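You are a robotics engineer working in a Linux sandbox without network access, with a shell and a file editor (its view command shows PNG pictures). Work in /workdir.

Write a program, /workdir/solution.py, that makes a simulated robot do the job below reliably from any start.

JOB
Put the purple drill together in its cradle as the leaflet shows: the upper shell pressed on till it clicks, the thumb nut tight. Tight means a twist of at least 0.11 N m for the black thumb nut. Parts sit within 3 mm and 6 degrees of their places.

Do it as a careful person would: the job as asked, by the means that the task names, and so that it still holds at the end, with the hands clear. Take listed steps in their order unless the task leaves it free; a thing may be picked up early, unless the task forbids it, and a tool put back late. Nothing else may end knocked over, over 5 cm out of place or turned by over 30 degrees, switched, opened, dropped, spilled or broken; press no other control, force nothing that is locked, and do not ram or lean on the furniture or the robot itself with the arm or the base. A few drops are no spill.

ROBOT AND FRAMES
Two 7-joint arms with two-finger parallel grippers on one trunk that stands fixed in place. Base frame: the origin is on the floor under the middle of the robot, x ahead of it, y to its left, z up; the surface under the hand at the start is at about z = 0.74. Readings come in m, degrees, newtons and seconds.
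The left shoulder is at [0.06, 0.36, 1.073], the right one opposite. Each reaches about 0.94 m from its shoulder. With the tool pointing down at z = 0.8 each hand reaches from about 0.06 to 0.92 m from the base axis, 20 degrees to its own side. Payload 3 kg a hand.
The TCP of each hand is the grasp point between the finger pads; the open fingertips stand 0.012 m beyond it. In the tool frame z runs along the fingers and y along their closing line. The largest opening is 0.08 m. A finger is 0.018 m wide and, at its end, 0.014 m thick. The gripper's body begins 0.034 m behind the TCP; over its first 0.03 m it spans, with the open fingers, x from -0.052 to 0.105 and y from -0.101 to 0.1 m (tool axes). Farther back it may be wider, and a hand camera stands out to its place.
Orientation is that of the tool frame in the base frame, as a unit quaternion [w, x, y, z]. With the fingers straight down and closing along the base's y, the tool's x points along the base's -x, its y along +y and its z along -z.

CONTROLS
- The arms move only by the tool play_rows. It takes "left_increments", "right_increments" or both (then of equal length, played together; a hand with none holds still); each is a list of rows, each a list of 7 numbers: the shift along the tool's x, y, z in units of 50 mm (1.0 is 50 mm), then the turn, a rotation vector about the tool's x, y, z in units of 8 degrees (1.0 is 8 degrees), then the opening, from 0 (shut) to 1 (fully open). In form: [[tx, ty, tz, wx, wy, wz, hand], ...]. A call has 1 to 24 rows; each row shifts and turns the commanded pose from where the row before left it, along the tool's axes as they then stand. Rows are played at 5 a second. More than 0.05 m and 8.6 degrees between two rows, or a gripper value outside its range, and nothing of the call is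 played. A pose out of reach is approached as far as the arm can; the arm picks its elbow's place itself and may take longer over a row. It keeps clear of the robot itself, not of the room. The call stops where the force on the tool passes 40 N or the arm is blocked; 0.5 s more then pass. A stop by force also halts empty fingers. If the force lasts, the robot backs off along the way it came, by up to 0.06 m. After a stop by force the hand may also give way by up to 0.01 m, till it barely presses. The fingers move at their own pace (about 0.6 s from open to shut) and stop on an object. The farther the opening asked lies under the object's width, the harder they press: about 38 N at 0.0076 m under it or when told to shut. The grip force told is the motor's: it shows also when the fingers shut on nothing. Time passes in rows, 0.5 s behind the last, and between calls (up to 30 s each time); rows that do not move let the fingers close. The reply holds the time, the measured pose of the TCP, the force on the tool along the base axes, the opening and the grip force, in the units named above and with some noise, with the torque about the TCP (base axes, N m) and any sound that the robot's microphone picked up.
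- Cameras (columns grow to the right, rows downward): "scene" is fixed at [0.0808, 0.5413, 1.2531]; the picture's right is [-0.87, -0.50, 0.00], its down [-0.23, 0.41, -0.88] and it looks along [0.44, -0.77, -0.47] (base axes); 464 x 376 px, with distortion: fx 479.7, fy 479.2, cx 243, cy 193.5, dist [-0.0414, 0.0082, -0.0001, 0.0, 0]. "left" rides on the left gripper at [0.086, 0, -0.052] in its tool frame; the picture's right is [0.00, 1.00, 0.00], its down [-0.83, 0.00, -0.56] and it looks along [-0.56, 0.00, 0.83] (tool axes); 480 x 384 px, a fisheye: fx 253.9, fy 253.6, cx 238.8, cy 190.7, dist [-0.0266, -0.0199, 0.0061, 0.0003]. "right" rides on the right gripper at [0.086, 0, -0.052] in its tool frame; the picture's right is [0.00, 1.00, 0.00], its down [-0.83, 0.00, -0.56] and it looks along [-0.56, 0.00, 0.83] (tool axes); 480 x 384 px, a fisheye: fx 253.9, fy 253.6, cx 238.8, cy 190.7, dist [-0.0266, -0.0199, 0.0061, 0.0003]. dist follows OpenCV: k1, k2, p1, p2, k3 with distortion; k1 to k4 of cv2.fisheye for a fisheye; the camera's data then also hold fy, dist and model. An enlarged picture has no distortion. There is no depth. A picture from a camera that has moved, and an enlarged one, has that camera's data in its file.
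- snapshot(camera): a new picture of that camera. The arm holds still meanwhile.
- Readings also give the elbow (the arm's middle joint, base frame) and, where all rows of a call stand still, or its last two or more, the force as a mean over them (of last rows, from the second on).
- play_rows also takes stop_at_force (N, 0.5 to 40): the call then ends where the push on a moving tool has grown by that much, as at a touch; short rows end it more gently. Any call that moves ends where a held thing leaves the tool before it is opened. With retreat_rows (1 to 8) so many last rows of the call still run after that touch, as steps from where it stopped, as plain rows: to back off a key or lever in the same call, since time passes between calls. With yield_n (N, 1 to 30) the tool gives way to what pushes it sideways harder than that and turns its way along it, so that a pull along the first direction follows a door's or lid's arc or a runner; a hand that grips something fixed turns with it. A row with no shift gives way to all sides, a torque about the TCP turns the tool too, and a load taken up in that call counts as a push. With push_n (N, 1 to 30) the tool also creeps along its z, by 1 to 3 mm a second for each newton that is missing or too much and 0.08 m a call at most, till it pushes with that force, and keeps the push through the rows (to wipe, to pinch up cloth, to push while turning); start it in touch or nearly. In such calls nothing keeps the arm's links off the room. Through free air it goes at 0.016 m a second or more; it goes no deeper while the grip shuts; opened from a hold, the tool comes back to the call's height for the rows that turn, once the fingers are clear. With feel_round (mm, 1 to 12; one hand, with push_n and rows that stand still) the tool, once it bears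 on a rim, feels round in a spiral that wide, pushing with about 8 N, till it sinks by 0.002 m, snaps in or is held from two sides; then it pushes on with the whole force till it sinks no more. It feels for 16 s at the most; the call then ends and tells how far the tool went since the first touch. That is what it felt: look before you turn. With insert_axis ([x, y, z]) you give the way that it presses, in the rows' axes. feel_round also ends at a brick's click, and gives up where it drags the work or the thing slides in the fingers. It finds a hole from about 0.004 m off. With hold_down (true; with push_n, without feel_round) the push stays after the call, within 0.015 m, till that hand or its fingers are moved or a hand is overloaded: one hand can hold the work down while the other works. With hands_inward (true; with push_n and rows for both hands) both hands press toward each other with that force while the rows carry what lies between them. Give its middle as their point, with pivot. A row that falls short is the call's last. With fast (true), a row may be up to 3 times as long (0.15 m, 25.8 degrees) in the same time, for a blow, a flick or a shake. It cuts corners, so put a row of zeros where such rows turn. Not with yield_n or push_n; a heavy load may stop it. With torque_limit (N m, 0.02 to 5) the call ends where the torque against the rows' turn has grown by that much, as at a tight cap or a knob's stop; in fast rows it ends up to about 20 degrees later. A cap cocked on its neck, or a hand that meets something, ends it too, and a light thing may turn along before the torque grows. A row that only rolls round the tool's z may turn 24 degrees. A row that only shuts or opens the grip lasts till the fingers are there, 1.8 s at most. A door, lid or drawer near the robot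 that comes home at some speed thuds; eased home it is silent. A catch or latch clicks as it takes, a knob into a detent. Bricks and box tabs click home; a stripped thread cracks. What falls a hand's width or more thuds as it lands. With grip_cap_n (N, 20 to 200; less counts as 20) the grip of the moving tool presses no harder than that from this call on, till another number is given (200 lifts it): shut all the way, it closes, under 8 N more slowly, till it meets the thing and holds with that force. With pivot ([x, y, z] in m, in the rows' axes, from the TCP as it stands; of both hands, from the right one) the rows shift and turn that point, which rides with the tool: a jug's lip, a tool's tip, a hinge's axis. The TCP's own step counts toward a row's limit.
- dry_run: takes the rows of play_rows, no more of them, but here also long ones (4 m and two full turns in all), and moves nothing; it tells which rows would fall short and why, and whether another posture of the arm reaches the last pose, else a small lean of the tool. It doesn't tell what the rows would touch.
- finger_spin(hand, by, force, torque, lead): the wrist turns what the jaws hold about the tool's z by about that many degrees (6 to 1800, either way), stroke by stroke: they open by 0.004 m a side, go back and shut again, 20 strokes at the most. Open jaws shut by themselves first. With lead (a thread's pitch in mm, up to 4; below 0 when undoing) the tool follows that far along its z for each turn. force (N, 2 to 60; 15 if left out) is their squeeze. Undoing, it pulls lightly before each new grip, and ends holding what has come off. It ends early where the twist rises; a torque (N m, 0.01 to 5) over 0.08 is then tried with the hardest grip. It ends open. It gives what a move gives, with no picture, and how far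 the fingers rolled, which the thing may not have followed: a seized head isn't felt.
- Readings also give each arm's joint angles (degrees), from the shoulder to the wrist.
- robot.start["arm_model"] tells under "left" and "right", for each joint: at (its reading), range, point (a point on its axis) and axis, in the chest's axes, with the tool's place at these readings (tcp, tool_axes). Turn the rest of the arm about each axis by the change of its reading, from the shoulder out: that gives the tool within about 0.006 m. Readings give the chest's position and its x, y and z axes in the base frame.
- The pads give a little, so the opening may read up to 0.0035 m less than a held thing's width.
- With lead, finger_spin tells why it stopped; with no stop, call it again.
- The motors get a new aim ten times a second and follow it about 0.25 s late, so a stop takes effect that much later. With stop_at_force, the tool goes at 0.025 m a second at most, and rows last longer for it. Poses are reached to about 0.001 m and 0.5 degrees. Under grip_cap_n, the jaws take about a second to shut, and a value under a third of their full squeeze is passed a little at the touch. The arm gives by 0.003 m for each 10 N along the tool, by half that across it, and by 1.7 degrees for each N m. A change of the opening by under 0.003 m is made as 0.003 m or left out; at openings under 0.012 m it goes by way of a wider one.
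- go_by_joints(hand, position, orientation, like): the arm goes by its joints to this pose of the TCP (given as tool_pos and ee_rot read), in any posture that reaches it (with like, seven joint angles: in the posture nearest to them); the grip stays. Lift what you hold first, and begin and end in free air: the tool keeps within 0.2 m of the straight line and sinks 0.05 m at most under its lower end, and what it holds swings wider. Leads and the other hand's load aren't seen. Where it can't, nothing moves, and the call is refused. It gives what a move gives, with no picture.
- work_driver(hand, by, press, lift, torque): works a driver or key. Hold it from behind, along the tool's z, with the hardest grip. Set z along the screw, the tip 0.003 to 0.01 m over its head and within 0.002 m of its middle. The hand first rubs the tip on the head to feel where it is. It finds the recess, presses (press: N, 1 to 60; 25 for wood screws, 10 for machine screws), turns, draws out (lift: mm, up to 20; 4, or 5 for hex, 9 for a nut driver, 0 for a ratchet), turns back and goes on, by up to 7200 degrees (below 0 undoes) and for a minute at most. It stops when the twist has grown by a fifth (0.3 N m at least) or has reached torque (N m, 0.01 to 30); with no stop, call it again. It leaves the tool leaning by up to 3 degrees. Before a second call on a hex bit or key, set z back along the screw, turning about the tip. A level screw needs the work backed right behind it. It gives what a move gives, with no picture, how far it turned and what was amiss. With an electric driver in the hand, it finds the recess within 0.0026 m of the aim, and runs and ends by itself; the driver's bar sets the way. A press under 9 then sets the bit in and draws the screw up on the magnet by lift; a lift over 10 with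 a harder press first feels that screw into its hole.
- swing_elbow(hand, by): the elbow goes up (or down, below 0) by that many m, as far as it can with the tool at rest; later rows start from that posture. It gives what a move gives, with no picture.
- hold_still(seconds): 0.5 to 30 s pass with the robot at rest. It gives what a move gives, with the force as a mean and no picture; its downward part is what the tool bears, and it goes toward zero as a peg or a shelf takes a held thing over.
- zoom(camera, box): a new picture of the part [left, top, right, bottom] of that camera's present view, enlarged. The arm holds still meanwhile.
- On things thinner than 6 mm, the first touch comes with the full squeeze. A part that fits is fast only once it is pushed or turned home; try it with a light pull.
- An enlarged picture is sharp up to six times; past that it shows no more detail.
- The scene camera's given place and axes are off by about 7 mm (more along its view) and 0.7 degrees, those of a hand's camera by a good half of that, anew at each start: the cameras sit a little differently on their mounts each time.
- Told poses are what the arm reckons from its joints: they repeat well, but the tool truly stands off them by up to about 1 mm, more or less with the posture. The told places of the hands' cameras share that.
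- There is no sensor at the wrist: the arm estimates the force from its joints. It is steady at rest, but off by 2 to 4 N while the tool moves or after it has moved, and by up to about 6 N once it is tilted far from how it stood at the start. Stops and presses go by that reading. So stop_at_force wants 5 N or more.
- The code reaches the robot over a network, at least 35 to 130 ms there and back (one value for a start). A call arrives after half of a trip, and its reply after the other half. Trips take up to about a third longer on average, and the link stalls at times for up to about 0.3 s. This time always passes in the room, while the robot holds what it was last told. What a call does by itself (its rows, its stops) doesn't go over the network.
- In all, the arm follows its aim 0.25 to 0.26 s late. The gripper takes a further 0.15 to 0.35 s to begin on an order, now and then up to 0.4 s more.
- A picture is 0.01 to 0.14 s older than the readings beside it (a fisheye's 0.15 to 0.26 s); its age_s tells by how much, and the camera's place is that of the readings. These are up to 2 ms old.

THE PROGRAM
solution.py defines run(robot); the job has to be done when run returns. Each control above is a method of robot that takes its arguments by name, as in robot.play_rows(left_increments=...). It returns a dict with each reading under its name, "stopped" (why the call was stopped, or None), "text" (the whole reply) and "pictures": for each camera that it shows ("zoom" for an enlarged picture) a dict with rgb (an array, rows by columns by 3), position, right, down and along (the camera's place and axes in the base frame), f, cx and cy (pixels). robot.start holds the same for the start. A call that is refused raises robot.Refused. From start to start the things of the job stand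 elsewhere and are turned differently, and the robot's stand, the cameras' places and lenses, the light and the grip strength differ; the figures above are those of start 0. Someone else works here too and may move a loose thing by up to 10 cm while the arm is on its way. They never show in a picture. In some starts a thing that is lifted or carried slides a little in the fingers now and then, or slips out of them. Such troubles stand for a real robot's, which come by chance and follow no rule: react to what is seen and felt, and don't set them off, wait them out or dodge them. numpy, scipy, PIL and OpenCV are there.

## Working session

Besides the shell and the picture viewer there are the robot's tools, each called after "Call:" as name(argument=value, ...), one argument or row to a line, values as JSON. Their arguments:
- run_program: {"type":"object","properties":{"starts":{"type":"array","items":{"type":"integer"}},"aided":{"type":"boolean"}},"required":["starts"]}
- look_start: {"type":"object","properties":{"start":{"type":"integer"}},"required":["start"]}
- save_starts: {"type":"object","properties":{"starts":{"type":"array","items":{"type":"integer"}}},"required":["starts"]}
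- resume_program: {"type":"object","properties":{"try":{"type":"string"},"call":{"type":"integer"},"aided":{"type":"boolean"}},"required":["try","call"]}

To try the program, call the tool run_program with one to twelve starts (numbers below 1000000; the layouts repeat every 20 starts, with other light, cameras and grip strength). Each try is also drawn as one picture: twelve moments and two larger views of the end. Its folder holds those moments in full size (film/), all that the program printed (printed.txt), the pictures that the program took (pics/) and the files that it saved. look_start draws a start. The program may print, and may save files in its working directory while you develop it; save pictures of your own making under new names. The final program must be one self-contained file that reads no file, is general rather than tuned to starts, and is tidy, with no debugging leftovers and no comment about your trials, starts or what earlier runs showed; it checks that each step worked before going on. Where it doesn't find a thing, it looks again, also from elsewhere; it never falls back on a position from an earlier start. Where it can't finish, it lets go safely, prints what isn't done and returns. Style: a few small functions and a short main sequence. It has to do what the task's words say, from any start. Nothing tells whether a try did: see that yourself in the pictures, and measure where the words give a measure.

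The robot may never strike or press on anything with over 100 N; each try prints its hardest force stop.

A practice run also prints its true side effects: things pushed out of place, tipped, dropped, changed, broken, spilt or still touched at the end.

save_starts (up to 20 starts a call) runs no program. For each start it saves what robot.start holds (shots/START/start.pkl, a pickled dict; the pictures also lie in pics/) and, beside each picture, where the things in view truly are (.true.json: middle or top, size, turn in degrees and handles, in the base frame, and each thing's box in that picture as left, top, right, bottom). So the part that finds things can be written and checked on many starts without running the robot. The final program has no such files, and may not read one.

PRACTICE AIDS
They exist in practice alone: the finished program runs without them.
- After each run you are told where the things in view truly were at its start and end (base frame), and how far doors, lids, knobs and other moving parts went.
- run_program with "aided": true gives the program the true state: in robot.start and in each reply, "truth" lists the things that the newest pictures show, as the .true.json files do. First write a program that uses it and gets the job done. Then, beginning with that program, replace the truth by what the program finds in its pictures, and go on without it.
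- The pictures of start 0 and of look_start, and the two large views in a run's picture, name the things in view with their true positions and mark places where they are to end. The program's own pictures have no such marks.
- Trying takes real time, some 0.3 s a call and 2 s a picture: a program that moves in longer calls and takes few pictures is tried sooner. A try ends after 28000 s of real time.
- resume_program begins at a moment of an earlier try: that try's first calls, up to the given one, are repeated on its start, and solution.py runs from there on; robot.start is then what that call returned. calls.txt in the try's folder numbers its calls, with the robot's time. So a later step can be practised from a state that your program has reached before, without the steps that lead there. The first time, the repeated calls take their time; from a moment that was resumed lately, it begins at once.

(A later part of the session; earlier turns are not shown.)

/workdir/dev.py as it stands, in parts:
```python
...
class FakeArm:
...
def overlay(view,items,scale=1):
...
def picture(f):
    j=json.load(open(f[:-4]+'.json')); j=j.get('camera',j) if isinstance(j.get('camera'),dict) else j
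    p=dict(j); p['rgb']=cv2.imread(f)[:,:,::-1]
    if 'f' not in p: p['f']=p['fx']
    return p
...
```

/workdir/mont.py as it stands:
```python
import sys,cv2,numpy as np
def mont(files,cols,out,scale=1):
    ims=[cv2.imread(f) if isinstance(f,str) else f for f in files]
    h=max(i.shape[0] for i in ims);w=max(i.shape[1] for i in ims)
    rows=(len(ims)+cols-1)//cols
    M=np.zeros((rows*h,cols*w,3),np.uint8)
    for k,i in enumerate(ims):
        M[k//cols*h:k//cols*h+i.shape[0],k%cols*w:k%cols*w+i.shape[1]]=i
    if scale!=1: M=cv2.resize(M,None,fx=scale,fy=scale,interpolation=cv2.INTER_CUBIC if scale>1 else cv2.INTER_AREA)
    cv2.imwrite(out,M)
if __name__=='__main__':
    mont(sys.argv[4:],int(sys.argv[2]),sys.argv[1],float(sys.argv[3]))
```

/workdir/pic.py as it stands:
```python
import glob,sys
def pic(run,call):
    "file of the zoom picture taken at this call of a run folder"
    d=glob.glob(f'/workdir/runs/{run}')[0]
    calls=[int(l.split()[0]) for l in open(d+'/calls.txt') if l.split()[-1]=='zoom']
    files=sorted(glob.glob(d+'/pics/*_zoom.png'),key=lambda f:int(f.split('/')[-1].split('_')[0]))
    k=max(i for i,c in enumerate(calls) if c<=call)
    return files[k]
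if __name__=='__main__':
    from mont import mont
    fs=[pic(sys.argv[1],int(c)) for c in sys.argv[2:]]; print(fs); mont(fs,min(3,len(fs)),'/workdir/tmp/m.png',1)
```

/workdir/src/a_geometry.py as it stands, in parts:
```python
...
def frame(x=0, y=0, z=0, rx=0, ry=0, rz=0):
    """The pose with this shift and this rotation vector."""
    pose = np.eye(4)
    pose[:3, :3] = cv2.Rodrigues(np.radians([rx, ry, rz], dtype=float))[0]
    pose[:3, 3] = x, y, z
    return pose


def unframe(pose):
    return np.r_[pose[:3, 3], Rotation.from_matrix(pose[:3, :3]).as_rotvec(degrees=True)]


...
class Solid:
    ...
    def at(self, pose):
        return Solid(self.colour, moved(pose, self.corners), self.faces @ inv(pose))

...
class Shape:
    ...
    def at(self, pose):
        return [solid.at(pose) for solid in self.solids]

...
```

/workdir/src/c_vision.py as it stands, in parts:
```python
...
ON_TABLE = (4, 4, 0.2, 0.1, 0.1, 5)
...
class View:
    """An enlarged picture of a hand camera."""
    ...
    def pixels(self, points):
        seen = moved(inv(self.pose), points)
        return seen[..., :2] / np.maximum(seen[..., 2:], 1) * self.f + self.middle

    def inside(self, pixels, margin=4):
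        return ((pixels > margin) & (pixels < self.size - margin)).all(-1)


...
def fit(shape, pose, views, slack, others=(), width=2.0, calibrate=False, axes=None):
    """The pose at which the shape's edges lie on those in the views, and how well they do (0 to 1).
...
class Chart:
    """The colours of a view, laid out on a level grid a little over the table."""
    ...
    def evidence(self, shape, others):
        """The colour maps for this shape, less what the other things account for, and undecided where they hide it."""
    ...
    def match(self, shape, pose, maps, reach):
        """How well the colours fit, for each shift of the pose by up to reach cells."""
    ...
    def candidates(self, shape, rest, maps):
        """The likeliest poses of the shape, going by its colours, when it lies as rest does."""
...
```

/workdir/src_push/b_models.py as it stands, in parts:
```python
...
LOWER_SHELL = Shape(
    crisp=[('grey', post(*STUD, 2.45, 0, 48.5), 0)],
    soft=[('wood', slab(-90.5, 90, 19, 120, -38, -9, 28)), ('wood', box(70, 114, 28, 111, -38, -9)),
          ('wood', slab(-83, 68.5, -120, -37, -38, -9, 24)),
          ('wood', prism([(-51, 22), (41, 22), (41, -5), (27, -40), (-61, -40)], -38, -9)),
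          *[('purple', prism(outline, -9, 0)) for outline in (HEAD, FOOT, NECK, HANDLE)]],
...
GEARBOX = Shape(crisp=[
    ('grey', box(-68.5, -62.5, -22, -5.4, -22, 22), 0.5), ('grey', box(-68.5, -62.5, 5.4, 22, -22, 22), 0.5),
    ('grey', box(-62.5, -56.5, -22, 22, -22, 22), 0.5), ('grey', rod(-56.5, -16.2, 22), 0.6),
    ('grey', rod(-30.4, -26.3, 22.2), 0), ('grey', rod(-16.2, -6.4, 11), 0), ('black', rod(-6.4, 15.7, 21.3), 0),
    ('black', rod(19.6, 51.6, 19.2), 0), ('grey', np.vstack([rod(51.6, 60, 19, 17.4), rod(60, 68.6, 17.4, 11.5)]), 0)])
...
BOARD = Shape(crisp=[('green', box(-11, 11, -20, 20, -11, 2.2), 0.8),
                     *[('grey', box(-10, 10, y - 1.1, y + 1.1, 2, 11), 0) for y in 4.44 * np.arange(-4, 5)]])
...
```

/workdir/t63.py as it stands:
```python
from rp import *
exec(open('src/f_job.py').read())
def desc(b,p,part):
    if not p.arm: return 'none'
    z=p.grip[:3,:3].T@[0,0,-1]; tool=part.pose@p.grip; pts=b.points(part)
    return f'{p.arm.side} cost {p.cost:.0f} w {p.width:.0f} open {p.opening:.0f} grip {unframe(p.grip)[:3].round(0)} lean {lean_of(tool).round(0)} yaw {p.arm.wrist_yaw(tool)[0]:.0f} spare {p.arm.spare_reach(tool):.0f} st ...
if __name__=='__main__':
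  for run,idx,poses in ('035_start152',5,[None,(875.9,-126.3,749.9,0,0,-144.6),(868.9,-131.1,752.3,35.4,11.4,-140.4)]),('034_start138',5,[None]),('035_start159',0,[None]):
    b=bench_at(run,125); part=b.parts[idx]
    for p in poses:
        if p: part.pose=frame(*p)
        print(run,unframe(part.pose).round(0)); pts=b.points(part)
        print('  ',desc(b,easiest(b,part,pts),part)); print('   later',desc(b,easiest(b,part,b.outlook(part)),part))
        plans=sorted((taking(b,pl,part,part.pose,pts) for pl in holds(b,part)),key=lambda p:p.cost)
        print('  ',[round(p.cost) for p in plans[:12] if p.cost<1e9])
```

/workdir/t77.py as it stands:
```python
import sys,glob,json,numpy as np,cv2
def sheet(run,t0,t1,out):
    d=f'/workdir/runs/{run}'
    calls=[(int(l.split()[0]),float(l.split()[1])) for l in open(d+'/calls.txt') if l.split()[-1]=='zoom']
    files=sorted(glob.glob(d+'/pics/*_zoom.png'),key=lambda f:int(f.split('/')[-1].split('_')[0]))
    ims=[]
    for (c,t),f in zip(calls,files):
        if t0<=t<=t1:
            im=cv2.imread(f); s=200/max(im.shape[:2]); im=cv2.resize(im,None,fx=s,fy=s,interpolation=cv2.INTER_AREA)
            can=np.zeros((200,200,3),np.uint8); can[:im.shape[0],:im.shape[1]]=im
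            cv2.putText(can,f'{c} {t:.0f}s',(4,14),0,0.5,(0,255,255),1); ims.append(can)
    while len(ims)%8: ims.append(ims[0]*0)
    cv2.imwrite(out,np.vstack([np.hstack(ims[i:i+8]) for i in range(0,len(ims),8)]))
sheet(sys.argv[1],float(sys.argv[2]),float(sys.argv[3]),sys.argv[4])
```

View /workdir/tmp/a.png

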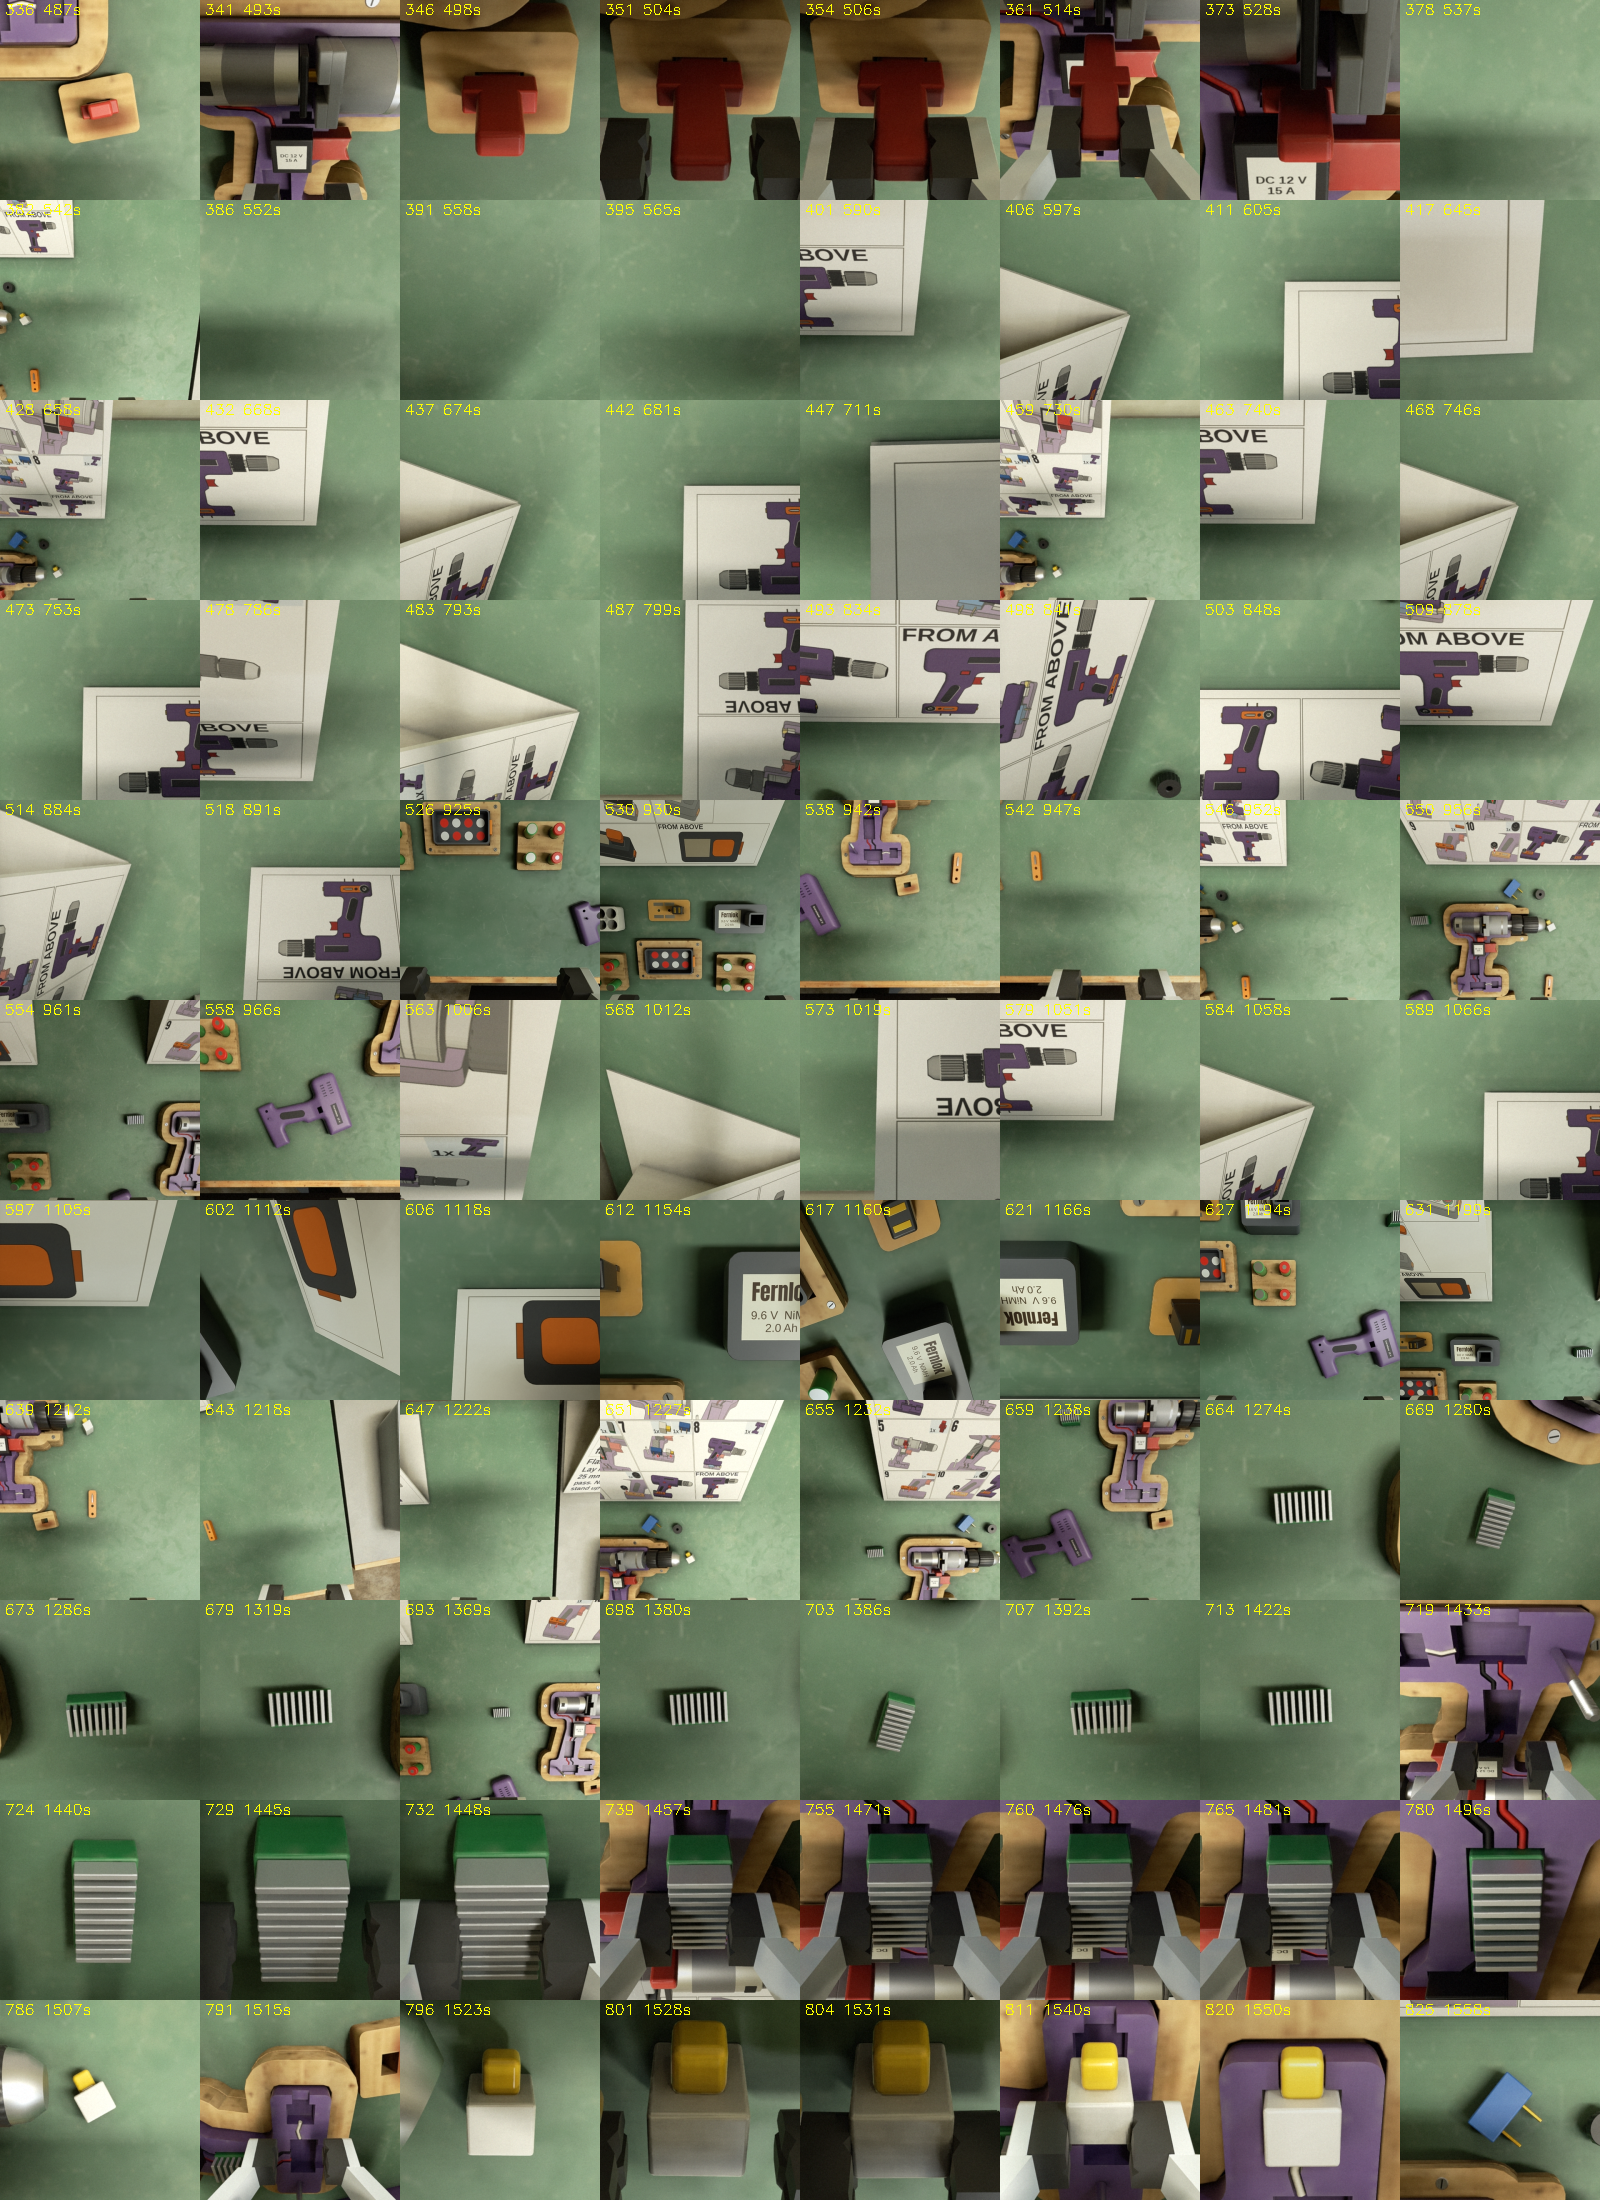

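```bash
cd /workdir && cat rp.py; cat t76.py; ls runs/043_start250/pics | head -40 | tr '\n' ' '; cat runs/043_start250/pics/$(ls runs/043_start250/pics | grep zoom.json | head -1)
```

```text
"offline replay helpers"
from dev import *
import __main__, glob, json
from pic import pic
class _R: pass
def bench_at(run,call):
    fs=sorted(glob.glob(f'/workdir/runs/{run}/state*.pkl')); f=([x for x in fs if int(x[-8:-4])<=call] or fs[:1])[-1]
    st=pickle.load(open(f,'rb')); b=Bench.__new__(Bench); vars(b).update(st['b']); b.parts=drill_parts(); b.arms=[]
    for p,v in zip(b.parts,st['parts']): vars(p).update({k:x for k,x in v.items() if k in('pose','upset','seated')})
    for v in st['arms']:
        a=Arm.__new__(Arm); vars(a).update(v); a.load=None; b.arms.append(a)
    return b
def view_at(b,run,call,side,opening=None):
    arm=[a for a in b.arms if a.side[0]==side[0]][0]
    if opening is not None: arm.opening=opening
    return View(arm,picture(pic(run,call)))
from t63 import *
import sys
run,base,c0={'a':('040_start166','037_start166',429),'b':('041_start170','037_start170',495)}[sys.argv[1]]
end={'a':612,'b':556}[sys.argv[1]]
b=bench_at(base,c0); part=b.parts[7]
calls=[int(l.split()[0]) for l in open(f'runs/{run}/calls.txt') if l.split()[-1]=='zoom']
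print([c for c in calls if abs(c-end)<30 or abs(c-end+c0)<30])
if calls[0]<200 and max(calls)<1500: end-=c0
cs=[c for c in calls if c<=end][-3:]
side=b.nearer_arm(np.array({'a':[670,34,0],'b':[617,-19,0]}[sys.argv[1]],float)).side
charts=[Chart(view_at(b,run,c,side,0),b.table) for c in cs]
rests=[raised(r,b.table) for r in part.rests()]
t=time.time(); R=recognise(part.shape,rests,charts,b.solids(part)); print(cs,side,f'{time.time()-t:.0f}s')
for p in R[:6]: print(unframe(p).round(1),round(tilt_of(p)),'bottom',round(part.shape.bottom(p)-b.table,1),b.borne(part,p),b.vacant(part,p),round(fit(part.shape,p,[c.view for c in charts],(4,4,4,10,10,10),b.solids(part))[1],2),moved(p,np.array([0,0,14.5])).round())
cv2.imwrite(f'tmp/{sys.argv[1]}.png',np.hstack([cv2.resize(overlay(c.view,[(part.shape,p) for p in R[:1]]),(400,400)) for c in charts]))
pickle.dump(R[:1],open(f'tmp/{sys.argv[1]}.pkl','wb'))
000_left.json 000_left.png 000_right.json 000_right.png 000_scene.json 000_scene.png 013_zoom.json 013_zoom.png 018_zoom.json 018_zoom.png 028_zoom.json 028_zoom.png 033_zoom.json 033_zoom.png 038_zoom.json 038_zoom.png 042_zoom.json 042_zoom.png 047_zoom.json 047_zoom.png 052_zoom.json 052_zoom.png 063_zoom.json 063_zoom.png 069_zoom.json 069_zoom.png 075_zoom.json 075_zoom.png 081_zoom.json 081_zoom.png 087_zoom.json 087_zoom.png 093_zoom.json 093_zoom.png 099_zoom.json 099_zoom.png 1003_zoom.json 1003_zoom.png 1008_zoom.json 1008_zoom.png {"position": [0.4998, 0.3278, 1.14], "right": [0.0006, -1.0, -0.0028], "down": [-0.9772, -0.0012, 0.2124], "along": [-0.2124, 0.0025, -0.9772], "f": 383.5, "cx": 244.3, "cy": 320.1, "age_s": 0.213}
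```

```bash
cd /workdir && cat dev.py | head -60; ls shots | head -30 | tr '\n' ' '; cat t63.py | head -30
```

```text
import glob,pickle,cv2,numpy as np,time
from mont import mont
for f in sorted(glob.glob('/workdir/src/[a-e]_*.py')): exec(compile(open(f).read(),f,'exec'))
class FakeArm:
    blinds=Arm.blinds
    def __init__(s,side='right'):
        s.side=side; s.height_error=0; s.camera_error=np.eye(4); s.opening=80; s.mat=None
        M=np.eye(4); a=np.array([-.562,0,.827]); a/=norm(a); r=np.array([0,1.,0]); M[:3,:3]=np.array([r,np.cross(a,r),a]).T; M[:3,3]=86.3,0,-52; s.mount=M
NAMES={'drill gearbox':(GEARBOX,(0,0,22)),'drill motor':(MOTOR,(0,0,18)),'trigger switch':(TRIGGER,(-14,0,12)),'direction slider':(SLIDER_IN_STAND,(0,0,29)),'speed control board':(BOARD,(0,0,11)),'work light':(LIGHT,(-5,0,10)),'contact block':(CONTACTS,(0,7.5,11)),'upper drill shell':(UPPER_SHELL,(0,0,0)),'bit holder':(HOLDER,(0,0,6)),'black thumb nut':(NUT,(0,0,9)),'lower drill shell':(LOWER_SHELL,(0,0,38)),'slider stand':(STAND,(0,0,29))}
def tpose(t):
    sh,o=NAMES[t['name']]
    return frame(1000*t['centre'][0],1000*t['centre'][1],740,rz=t['yaw'])@frame(*o)
def overlay(view,items,scale=1):
    im=np.clip(view.image,0,255).astype(np.uint8)[:,:,::-1].copy()
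    if scale!=1: im=cv2.resize(im,None,fx=scale,fy=scale,interpolation=cv2.INTER_CUBIC)
    for sh,p in items:
        P,_=sh.edges_from(moved(inv(p),view.pose[:3,3]))
        for u in (view.pixels(moved(p,P))+.5)*scale-.5:
            u=np.round(u).astype(int)
            if (u>=0).all() and u[0]<im.shape[1] and u[1]<im.shape[0]: im[u[1],u[0]]=(255,255,0)
    return im
def survey(s,D=[]):
    if not D: D.append(pickle.load(open('/workdir/tmp/survey.pkl','rb')))
    out,T=D[0][s]; A={k:FakeArm(k) for k in('left','right')}
    if s==13: T['lower drill shell']=dict(name='lower drill shell',centre=[.621,-.103,.79],yaw=-90)
    return [View(A[k],p) for k,p,xy in out],{k:tpose(t) for k,t in T.items() if k in NAMES}
import json
def picture(f):
    j=json.load(open(f[:-4]+'.json')); j=j.get('camera',j) if isinstance(j.get('camera'),dict) else j
    p=dict(j); p['rgb']=cv2.imread(f)[:,:,::-1]
    if 'f' not in p: p['f']=p['fx']
    return p
def drop(f):
    d=pickle.load(open(f,'rb')); a=FakeArm(d['side']); a.camera_error=d['err']; a.mount=d['mount']; V=[]
    for x in d['views']:
        v=View.__new__(View); vars(v).update(x); v.image=v.image.astype(np.float32); v.arm=a; v.fingers=a.blinds(v.tool); V.append(v)
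    return d,V
0 1 10 11 12 13 14 15 16 17 18 19 2 3 4 5 6 7 8 9 from rp import *
exec(open('src/f_job.py').read())
def desc(b,p,part):
    if not p.arm: return 'none'
    z=p.grip[:3,:3].T@[0,0,-1]; tool=part.pose@p.grip; pts=b.points(part)
    return f'{p.arm.side} cost {p.cost:.0f} w {p.width:.0f} open {p.opening:.0f} grip {unframe(p.grip)[:3].round(0)} lean {lean_of(tool).round(0)} yaw {p.arm.wrist_yaw(tool)[0]:.0f} spare {p.arm.spare_reach(tool):.0f} strain {strain(b,p.arm,tool):.0f} room {b.room(tool,hand_boxes(p.opening),pts):.1f} clutter {clearance(tool,hand_boxes(50),b.clutter):.1f}'
if __name__=='__main__':
  for run,idx,poses in ('035_start152',5,[None,(875.9,-126.3,749.9,0,0,-144.6),(868.9,-131.1,752.3,35.4,11.4,-140.4)]),('034_start138',5,[None]),('035_start159',0,[None]):
    b=bench_at(run,125); part=b.parts[idx]
    for p in poses:
        if p: part.pose=frame(*p)
        print(run,unframe(part.pose).round(0)); pts=b.points(part)
        print('  ',desc(b,easiest(b,part,pts),part)); print('   later',desc(b,easiest(b,part,b.outlook(part)),part))
        plans=sorted((taking(b,pl,part,part.pose,pts) for pl in holds(b,part)),key=lambda p:p.cost)
        print('  ',[round(p.cost) for p in plans[:12] if p.cost<1e9])
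```

```bash
cd /workdir && cat > t78.py <<'E'
from dev import *
from pic import pic
run='043_start250'
A={k:FakeArm(k) for k in('left','right')}
calls=[int(l.split()[0]) for l in open(f'runs/{run}/calls.txt') if l.split()[-1]=='zoom']
print(calls[:24])
def V(c,side): return View(A[side],picture(pic(run,c)))
truth={'gear':(GEARBOX,frame(740,-436,762,rz=-145)),'shell':(LOWER_SHELL,frame(621,-103,779,rz=-90))}
others=LOWER_SHELL.at(truth['shell'][1])
up=frame(z=751)
for name,cs in ('first',calls[:8]),('second',[526,530,538,542,546,550,554,558]),('third',[627,631,639,643,647,651,655,659]):
    views=[V(c,'left' if k<2 else 'right') for k,c in enumerate(cs)]
    print(name)
    ims=[]
    for c,v in zip(cs,views):
        ch=Chart(v,740); maps=ch.evidence(BOARD,others)
        for pose in ch.candidates(BOARD,up,maps):
            p,e=fit(BOARD,pose,[v],ON_TABLE,others,width=2.5); m=ch.match(BOARD,p,maps,1).max()
            print('  ',c,unframe(p)[[0,1,2,5]].round(0),'edges %.2f col %.2f -> %.3f'%(e,m,e*m))
        tp=frame(700,47,751,rz=-177)
        if v.inside(v.pixels(tp[:3,3])):
            p,e=fit(BOARD,tp,[v],ON_TABLE,others,width=2.5); m=ch.match(BOARD,p,maps,1).max()
            print('  ',c,'TRUE',unframe(p)[[0,1,2,5]].round(0),'edges %.2f col %.2f -> %.3f'%(e,m,e*m), 'reach9 %.2f'%ch.match(BOARD,tp,maps,9).max())
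            u=v.pixels(tp[:3,3]).astype(int); im=overlay(v,[]); im=np.pad(im,((40,40),(40,40),(0,0)))[u[1]:u[1]+80,u[0]:u[0]+80]
            cv2.imwrite(f'tmp/bd_{c}.png',cv2.resize(im,None,fx=4,fy=4,interpolation=cv2.INTER_CUBIC))
mont(sorted(glob.glob('tmp/bd_*.png')),4,'tmp/m.png')
E
rm -f tmp/bd_*; OMP_NUM_THREADS=1 python t78.py
```

```text
[11, 15, 23, 27, 31, 35, 39, 43, 51, 56, 61, 66, 71, 76, 81, 89, 94, 99, 104, 109, 114, 119, 125, 130]
first
   15 [836. 296. 751.   1.] edges 0.17 col 0.66 -> 0.111
   15 [844. 287. 751.  80.] edges 0.21 col 0.64 -> 0.135
   15 [ 844.  287.  751. -100.] edges 0.21 col 0.63 -> 0.132
   15 [838. 297. 751. 173.] edges 0.20 col 0.63 -> 0.123
   15 [972. 265. 751.  80.] edges 0.13 col 0.59 -> 0.076
   15 [972. 265. 751. -99.] edges 0.13 col 0.60 -> 0.078
   15 [985. 272. 751. 173.] edges 0.08 col 0.58 -> 0.049
   15 [983. 271. 751.  -1.] edges 0.04 col 0.60 -> 0.026
   15 [ 984.  522.  751. -176.] edges 0.00 col 0.53 -> 0.002
   15 [982. 523. 751.   0.] edges 0.00 col 0.53 -> 0.002
   15 [978. 530. 751. -96.] edges 0.02 col 0.52 -> 0.008
   15 [978. 529. 751.  81.] edges 0.02 col 0.52 -> 0.008
   23 [ 478. -451.  751.  -47.] edges 0.36 col 0.45 -> 0.161
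   23 [ 478. -453.  751.  127.] edges 0.31 col 0.45 -> 0.141
   27 [ 690. -729.  751.   -0.] edges 0.09 col 0.57 -> 0.049
   27 [ 692. -730.  751.  176.] edges 0.08 col 0.57 -> 0.048
   27 [ 689. -722.  751.  -90.] edges 0.20 col 0.53 -> 0.105
   27 [ 692. -722.  751.   89.] edges 0.20 col 0.53 -> 0.109
   27 [ 692. -730.  751.   -7.] edges 0.08 col 0.57 -> 0.045
   27 [ 692. -730.  751.  176.] edges 0.08 col 0.57 -> 0.048
   27 [ 686. -732.  751.   92.] edges 0.07 col 0.47 -> 0.034
   27 [ 686. -733.  751.  -81.] edges 0.04 col 0.51 -> 0.020
   27 [ 478. -441.  751.  128.] edges 0.44 col 0.53 -> 0.232
   27 [ 478. -441.  751.  -51.] edges 0.43 col 0.53 -> 0.227
   31 [ 979. -389.  751.  -87.] edges 0.12 col 0.60 -> 0.070
   31 [ 980. -389.  751.   90.] edges 0.12 col 0.59 -> 0.070
   31 [ 983. -380.  751.   -1.] edges 0.06 col 0.58 -> 0.036
   31 [ 989. -377.  751.  177.] edges 0.05 col 0.58 -> 0.031
   31 [ 562. -765.  751.   96.] edges 0.03 col 0.55 -> 0.014
   31 [ 562. -765.  751.  -96.] edges 0.03 col 0.55 -> 0.016
   31 [ 569. -760.  751.   -0.] edges 0.01 col 0.51 -> 0.007
   31 [ 569. -762.  751.  176.] edges 0.01 col 0.50 -> 0.007
   31 [ 848. -385.  751.   88.] edges 0.22 col 0.56 -> 0.123
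   31 [ 848. -385.  751.  -91.] edges 0.21 col 0.56 -> 0.118
   31 [ 836. -376.  751.   -0.] edges 0.30 col 0.52 -> 0.158
   31 [ 838. -378.  751. -173.] edges 0.22 col 0.54 -> 0.115
   35 [ 839. -383.  751.    4.] edges 0.18 col 0.60 -> 0.106
   35 [ 839. -383.  751. -174.] edges 0.18 col 0.58 -> 0.104
   35 [ 845. -393.  751.   57.] edges 0.11 col 0.58 -> 0.065
   35 [ 844. -392.  751. -125.] edges 0.10 col 0.58 -> 0.060
   35 [ 840. -267.  751.    0.] edges 0.09 col 0.56 -> 0.050
   35 [ 840. -279.  751.  180.] edges 0.15 col 0.56 -> 0.085
   35 [ 837. -263.  751. -138.] edges 0.07 col 0.48 -> 0.036
   35 [ 844. -252.  751.  -80.] edges 0.10 col 0.48 -> 0.046
   35 [ 840. -282.  751.    2.] edges 0.16 col 0.55 -> 0.089
   35 [ 840. -279.  751.  180.] edges 0.15 col 0.56 -> 0.085
   35 [ 845. -281.  751.   85.] edges 0.16 col 0.47 -> 0.075
   35 [ 846. -295.  751.  -79.] edges 0.14 col 0.48 -> 0.068
   39 [842.   2. 751.  -1.] edges 0.23 col 0.55 -> 0.125
   39 [ 842.    2.  751. -179.] edges 0.23 col 0.54 -> 0.123
   39 [841.  14. 751. 120.] edges 0.22 col 0.48 -> 0.107
   39 [839.   7. 751. -42.] edges 0.19 col 0.50 -> 0.095
   39 [ 975. -147.  751.  -75.] edges 0.11 col 0.46 -> 0.052
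   39 [ 985. -140.  751.  177.] edges 0.16 col 0.46 -> 0.071
   39 [ 984. -143.  751.   -1.] edges 0.15 col 0.46 -> 0.067
   39 [ 980. -148.  751.  109.] edges 0.15 col 0.45 -> 0.066
   39 TRUE [ 701.   48.  751. -176.] edges 0.79 col 0.47 -> 0.372 reach9 0.49
second
   530 [838. 294. 751.  -1.] edges 0.20 col 0.60 -> 0.121
   530 [ 843.  285.  751. -112.] edges 0.13 col 0.61 -> 0.080
   530 [843. 285. 751.  69.] edges 0.13 col 0.61 -> 0.081
   530 [838. 295. 751. 178.] edges 0.21 col 0.61 -> 0.126
   530 [924. 253. 751.  70.] edges 0.09 col 0.60 -> 0.052
   530 [ 925.  253.  751. -109.] edges 0.09 col 0.61 -> 0.053
   530 [936. 257. 751. 175.] edges 0.05 col 0.60 -> 0.030
   530 [935. 258. 751.  -9.] edges 0.05 col 0.60 -> 0.032
   530 [ 851.  282.  751. -111.] edges 0.10 col 0.59 -> 0.061
   530 [850. 282. 751.  70.] edges 0.11 col 0.59 -> 0.064
   530 [860. 283. 751.  -1.] edges 0.11 col 0.52 -> 0.056
   530 [863. 285. 751. 169.] edges 0.11 col 0.52 -> 0.056
   542 [ 187. -284.  751.  174.] edges 0.16 col 0.49 -> 0.078
   542 [ 186. -283.  751.   -5.] edges 0.16 col 0.49 -> 0.079
   542 [ 188. -287.  751.   96.] edges 0.10 col 0.46 -> 0.046
   542 [ 188. -287.  751.  -89.] edges 0.11 col 0.45 -> 0.049
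   542 [ 193. -607.  751.  -70.] edges 0.22 col 0.51 -> 0.109
   542 [ 192. -607.  751.  108.] edges 0.22 col 0.50 -> 0.111
   542 [ 182. -608.  751. -127.] edges 0.11 col 0.46 -> 0.052
   542 [ 180. -607.  751.   40.] edges 0.12 col 0.46 -> 0.054
   542 [ 235. -307.  751.   75.] edges 0.29 col 0.47 -> 0.136
   542 [ 234. -307.  751. -105.] edges 0.29 col 0.47 -> 0.133
   546 [ 850. -388.  751.   90.] edges 0.29 col 0.63 -> 0.181
   546 [ 841. -378.  751.   -0.] edges 0.20 col 0.64 -> 0.130
   546 [ 850. -388.  751.  -90.] edges 0.28 col 0.63 -> 0.180
   546 [ 841. -378.  751. -179.] edges 0.20 col 0.63 -> 0.127
   546 [ 932. -388.  751.   90.] edges 0.31 col 0.61 -> 0.189
   546 [ 932. -388.  751.  -89.] edges 0.31 col 0.61 -> 0.187
   546 [ 937. -378.  751.    0.] edges 0.16 col 0.59 -> 0.092
   546 [ 937. -379.  751.  178.] edges 0.16 col 0.58 -> 0.089
   546 [ 842. -261.  751.    0.] edges 0.21 col 0.55 -> 0.113
   546 [ 839. -264.  751.  174.] edges 0.15 col 0.53 -> 0.079
   546 [ 843. -269.  751.   85.] edges 0.17 col 0.50 -> 0.085
   546 [ 843. -268.  751.  -92.] edges 0.18 col 0.50 -> 0.089
   550 [ 688. -131.  751. -112.] edges 0.00 col 0.71 -> 0.000
   550 [ 688. -125.  751.  -88.] edges 0.00 col 0.70 -> 0.000
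   550 [ 688. -125.  751.   88.] edges 0.00 col 0.70 -> 0.000
   550 [ 690. -135.  751.   -8.] edges 0.00 col 0.71 -> 0.000
   550 [ 690. -135.  751.   -8.] edges 0.00 col 0.71 -> 0.000
   550 [ 688. -133.  751. -112.] edges 0.00 col 0.71 -> 0.000
   550 [ 688. -137.  751.   88.] edges 0.00 col 0.70 -> 0.000
   550 [ 688. -137.  751.  -88.] edges 0.00 col 0.70 -> 0.000
   550 [ 688. -131.  751.   48.] edges 0.00 col 0.70 -> 0.000
   550 [ 690. -135.  751.   -8.] edges 0.00 col 0.71 -> 0.000
   550 [ 696. -129.  751.  176.] edges 0.00 col 0.70 -> 0.000
   550 [ 688. -131.  751. -120.] edges 0.00 col 0.69 -> 0.000
   550 TRUE [ 701.   48.  751. -176.] edges 0.83 col 0.34 -> 0.286 reach9 0.37
   554 [843. 300. 751.   0.] edges 0.24 col 0.55 -> 0.130
   554 [ 843.  300.  751. -178.] edges 0.23 col 0.55 -> 0.123
   554 [849. 291. 751.  90.] edges 0.18 col 0.55 -> 0.101
   554 [849. 291. 751. -91.] edges 0.18 col 0.55 -> 0.099
   554 [935. 292. 751. -89.] edges 0.08 col 0.56 -> 0.042
   554 [942. 301. 751.   1.] edges 0.06 col 0.55 -> 0.031
   554 [933. 287. 751.  90.] edges 0.09 col 0.54 -> 0.050
   554 [ 941.  301.  751. -177.] edges 0.05 col 0.55 -> 0.029
   554 [ 935.  325.  751. -175.] edges 0.03 col 0.51 -> 0.015
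   554 [939. 327. 751.   8.] edges 0.02 col 0.52 -> 0.009
   554 [ 933.  332.  751. -103.] edges 0.06 col 0.52 -> 0.032
   554 [934. 335. 751.  87.] edges 0.06 col 0.52 -> 0.030
   554 TRUE [ 702.   47.  751. -177.] edges 0.79 col 0.41 -> 0.322 reach9 0.41
third
   627 [ 698.   43.  751. -177.] edges 0.77 col 0.49 -> 0.378
   627 [698.  43. 751.   4.] edges 0.77 col 0.49 -> 0.378
   627 [ 698.   47.  751. -176.] edges 0.69 col 0.48 -> 0.333
   627 [698.  43. 751.   4.] edges 0.77 col 0.49 -> 0.378
   627 TRUE [ 698.   47.  751. -176.] edges 0.69 col 0.49 -> 0.335 reach9 0.49
   631 [845. 288. 751.  90.] edges 0.33 col 0.65 -> 0.215
   631 [845. 288. 751. -89.] edges 0.33 col 0.65 -> 0.215
   631 [835. 299. 751.  -2.] edges 0.33 col 0.64 -> 0.215
   631 [835. 299. 751. 179.] edges 0.32 col 0.64 -> 0.207
   631 [1010.  453.  751. -179.] edges 0.11 col 0.50 -> 0.054
   631 [1011.  460.  751.  -95.] edges 0.10 col 0.52 -> 0.053
   631 [1011.  460.  751.   89.] edges 0.11 col 0.53 -> 0.058
   631 [1010.  453.  751.    0.] edges 0.11 col 0.50 -> 0.054
   631 [835. 299. 751.  -2.] edges 0.33 col 0.64 -> 0.212
   631 [835. 299. 751. 179.] edges 0.32 col 0.64 -> 0.207
   631 [845. 288. 751.  90.] edges 0.33 col 0.65 -> 0.215
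   631 [845. 288. 751. -90.] edges 0.33 col 0.66 -> 0.216
   631 TRUE [ 698.   47.  751. -176.] edges 0.65 col 0.44 -> 0.287 reach9 0.44
   639 [ 717. -114.  751.  176.] edges 0.00 col 0.63 -> 0.000
   639 [ 715. -114.  751.  136.] edges 0.00 col 0.63 -> 0.000
   639 [ 717. -114.  751.    0.] edges 0.00 col 0.63 -> 0.000
   639 [ 713. -120.  751. -112.] edges 0.00 col 0.61 -> 0.000
   639 [ 717. -116.  751.  176.] edges 0.00 col 0.63 -> 0.000
   639 [ 717. -116.  751.   -8.] edges 0.00 col 0.63 -> 0.000
   639 [ 715. -114.  751.  136.] edges 0.00 col 0.63 -> 0.000
   639 [ 715. -112.  751.  -48.] edges 0.00 col 0.63 -> 0.000
   639 [ 717. -114.  751.    0.] edges 0.00 col 0.63 -> 0.000
   639 [ 715. -112.  751.  136.] edges 0.00 col 0.63 -> 0.000
   639 [ 713. -112.  751.  -40.] edges 0.00 col 0.63 -> 0.000
   639 [ 717. -116.  751.  168.] edges 0.00 col 0.63 -> 0.000
   643 [ 265. -386.  751. -120.] edges 0.29 col 0.60 -> 0.172
   643 [ 270. -388.  751.   60.] edges 0.27 col 0.61 -> 0.164
   643 [ 268. -388.  751. -119.] edges 0.29 col 0.60 -> 0.174
   643 [ 265. -385.  751.   58.] edges 0.24 col 0.61 -> 0.149
   643 [ 851. -375.  751.  -56.] edges 0.24 col 0.49 -> 0.115
   643 [ 846. -376.  751.  127.] edges 0.16 col 0.48 -> 0.076
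   643 [ 841. -376.  751. -152.] edges 0.20 col 0.47 -> 0.093
   643 [ 843. -379.  751.   33.] edges 0.19 col 0.47 -> 0.089
   647 [1002. -381.  751. -180.] edges 0.08 col 0.61 -> 0.049
   647 [1002. -381.  751.   -2.] edges 0.08 col 0.61 -> 0.049
   647 [ 995. -384.  751.  -90.] edges 0.10 col 0.60 -> 0.062
   647 [ 997. -384.  751.   90.] edges 0.11 col 0.60 -> 0.064
   647 [ 837. -353.  751.   -0.] edges 0.30 col 0.61 -> 0.179
   647 [ 837. -353.  751.  179.] edges 0.29 col 0.60 -> 0.174
   647 [ 847. -348.  751.  -90.] edges 0.17 col 0.58 -> 0.101
   647 [ 846. -348.  751.   88.] edges 0.17 col 0.58 -> 0.098
   647 [ 836. -375.  751.   -0.] edges 0.34 col 0.60 -> 0.206
   647 [ 837. -376.  751.  179.] edges 0.33 col 0.61 -> 0.198
   647 [ 846. -384.  751.   90.] edges 0.27 col 0.54 -> 0.145
   647 [ 846. -384.  751.  -89.] edges 0.26 col 0.53 -> 0.139
   651 [ 677. -126.  751. -176.] edges 0.00 col 0.62 -> 0.000
   651 [ 679. -126.  751.    8.] edges 0.00 col 0.62 -> 0.000
   651 [ 681. -106.  751.  -80.] edges 0.00 col 0.58 -> 0.000
   651 [ 846. -392.  751. -112.] edges 0.17 col 0.62 -> 0.103
   651 [ 845. -392.  751.   70.] edges 0.17 col 0.61 -> 0.104
   651 [ 838. -384.  751.    1.] edges 0.27 col 0.61 -> 0.162
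   651 [ 839. -387.  751. -177.] edges 0.23 col 0.60 -> 0.138
   651 [ 677. -120.  751. -176.] edges 0.00 col 0.62 -> 0.000
   651 [ 677. -118.  751.    8.] edges 0.00 col 0.61 -> 0.000
   651 [ 681. -108.  751.  104.] edges 0.00 col 0.58 -> 0.000
   655 [ 687. -165.  751.  -16.] edges 0.00 col 0.62 -> 0.000
   655 [ 687. -163.  751.  176.] edges 0.00 col 0.62 -> 0.000
   655 [ 687. -163.  751. -152.] edges 0.00 col 0.61 -> 0.000
   655 [ 687. -159.  751.  176.] edges 0.00 col 0.62 -> 0.000
   655 [ 687. -159.  751.   -8.] edges 0.00 col 0.62 -> 0.000
   655 [ 691. -159.  751.  -32.] edges 0.00 col 0.61 -> 0.000
   655 [ 687. -159.  751.   32.] edges 0.00 col 0.60 -> 0.000
   655 [ 701.   46.  751. -176.] edges 0.70 col 0.66 -> 0.466
   655 [701.  46. 751.   3.] edges 0.71 col 0.65 -> 0.463
   655 TRUE [ 699.   48.  751. -176.] edges 0.73 col 0.67 -> 0.484 reach9 0.65
   659 [ 717. -151.  751.  176.] edges 0.00 col 0.59 -> 0.000
   659 [ 715. -151.  751.   -8.] edges 0.00 col 0.59 -> 0.000
   659 [ 717. -149.  751.   48.] edges 0.00 col 0.59 -> 0.000
   659 [ 717. -149.  751. -128.] edges 0.00 col 0.59 -> 0.000
   659 [ 715. -151.  751.   40.] edges 0.00 col 0.59 -> 0.000
   659 [ 717. -151.  751. -136.] edges 0.00 col 0.59 -> 0.000
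   659 [ 715. -151.  751.  168.] edges 0.00 col 0.59 -> 0.000
   659 [ 717. -151.  751.    0.] edges 0.00 col 0.59 -> 0.000
   659 [ 713. -149.  751.  168.] edges 0.00 col 0.59 -> 0.000
   659 [ 717. -149.  751. -128.] edges 0.00 col 0.59 -> 0.000
   659 [ 717. -151.  751.    0.] edges 0.00 col 0.59 -> 0.000
   659 [ 717. -151.  751.   40.] edges 0.00 col 0.59 -> 0.000
   659 TRUE [ 698.   47.  751. -174.] edges 0.57 col 0.51 -> 0.290 reach9 0.67
```

View /workdir/tmp/m.png

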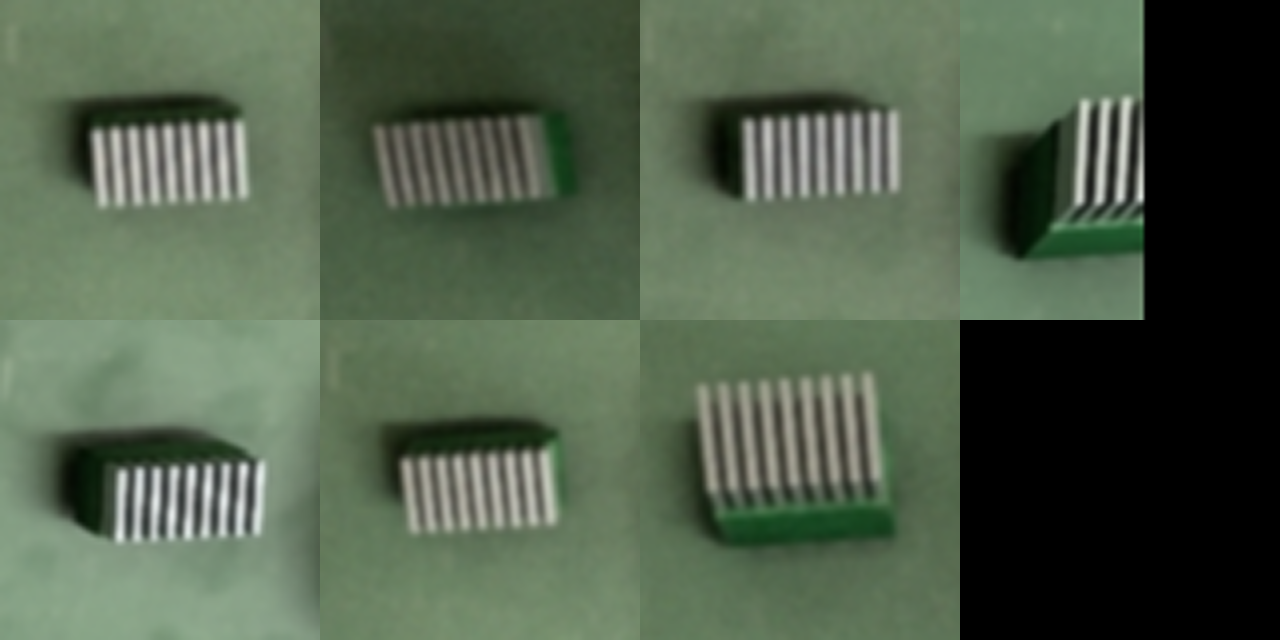

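```bash
cd /workdir && python t77.py 043_start242 265 480 tmp/a.png; python t77.py 043_start246 760 930 tmp/b.png; python t77.py 043_start245 170 400 tmp/c.png; python -c "
import cv2,numpy as np
cv2.imwrite('tmp/m.png',np.vstack([np.pad(cv2.imread(f'tmp/{k}.png'),((0,12),(0,0),(0,0)),constant_values=255) for k in 'abc']))"
```

```text
(no output)
```

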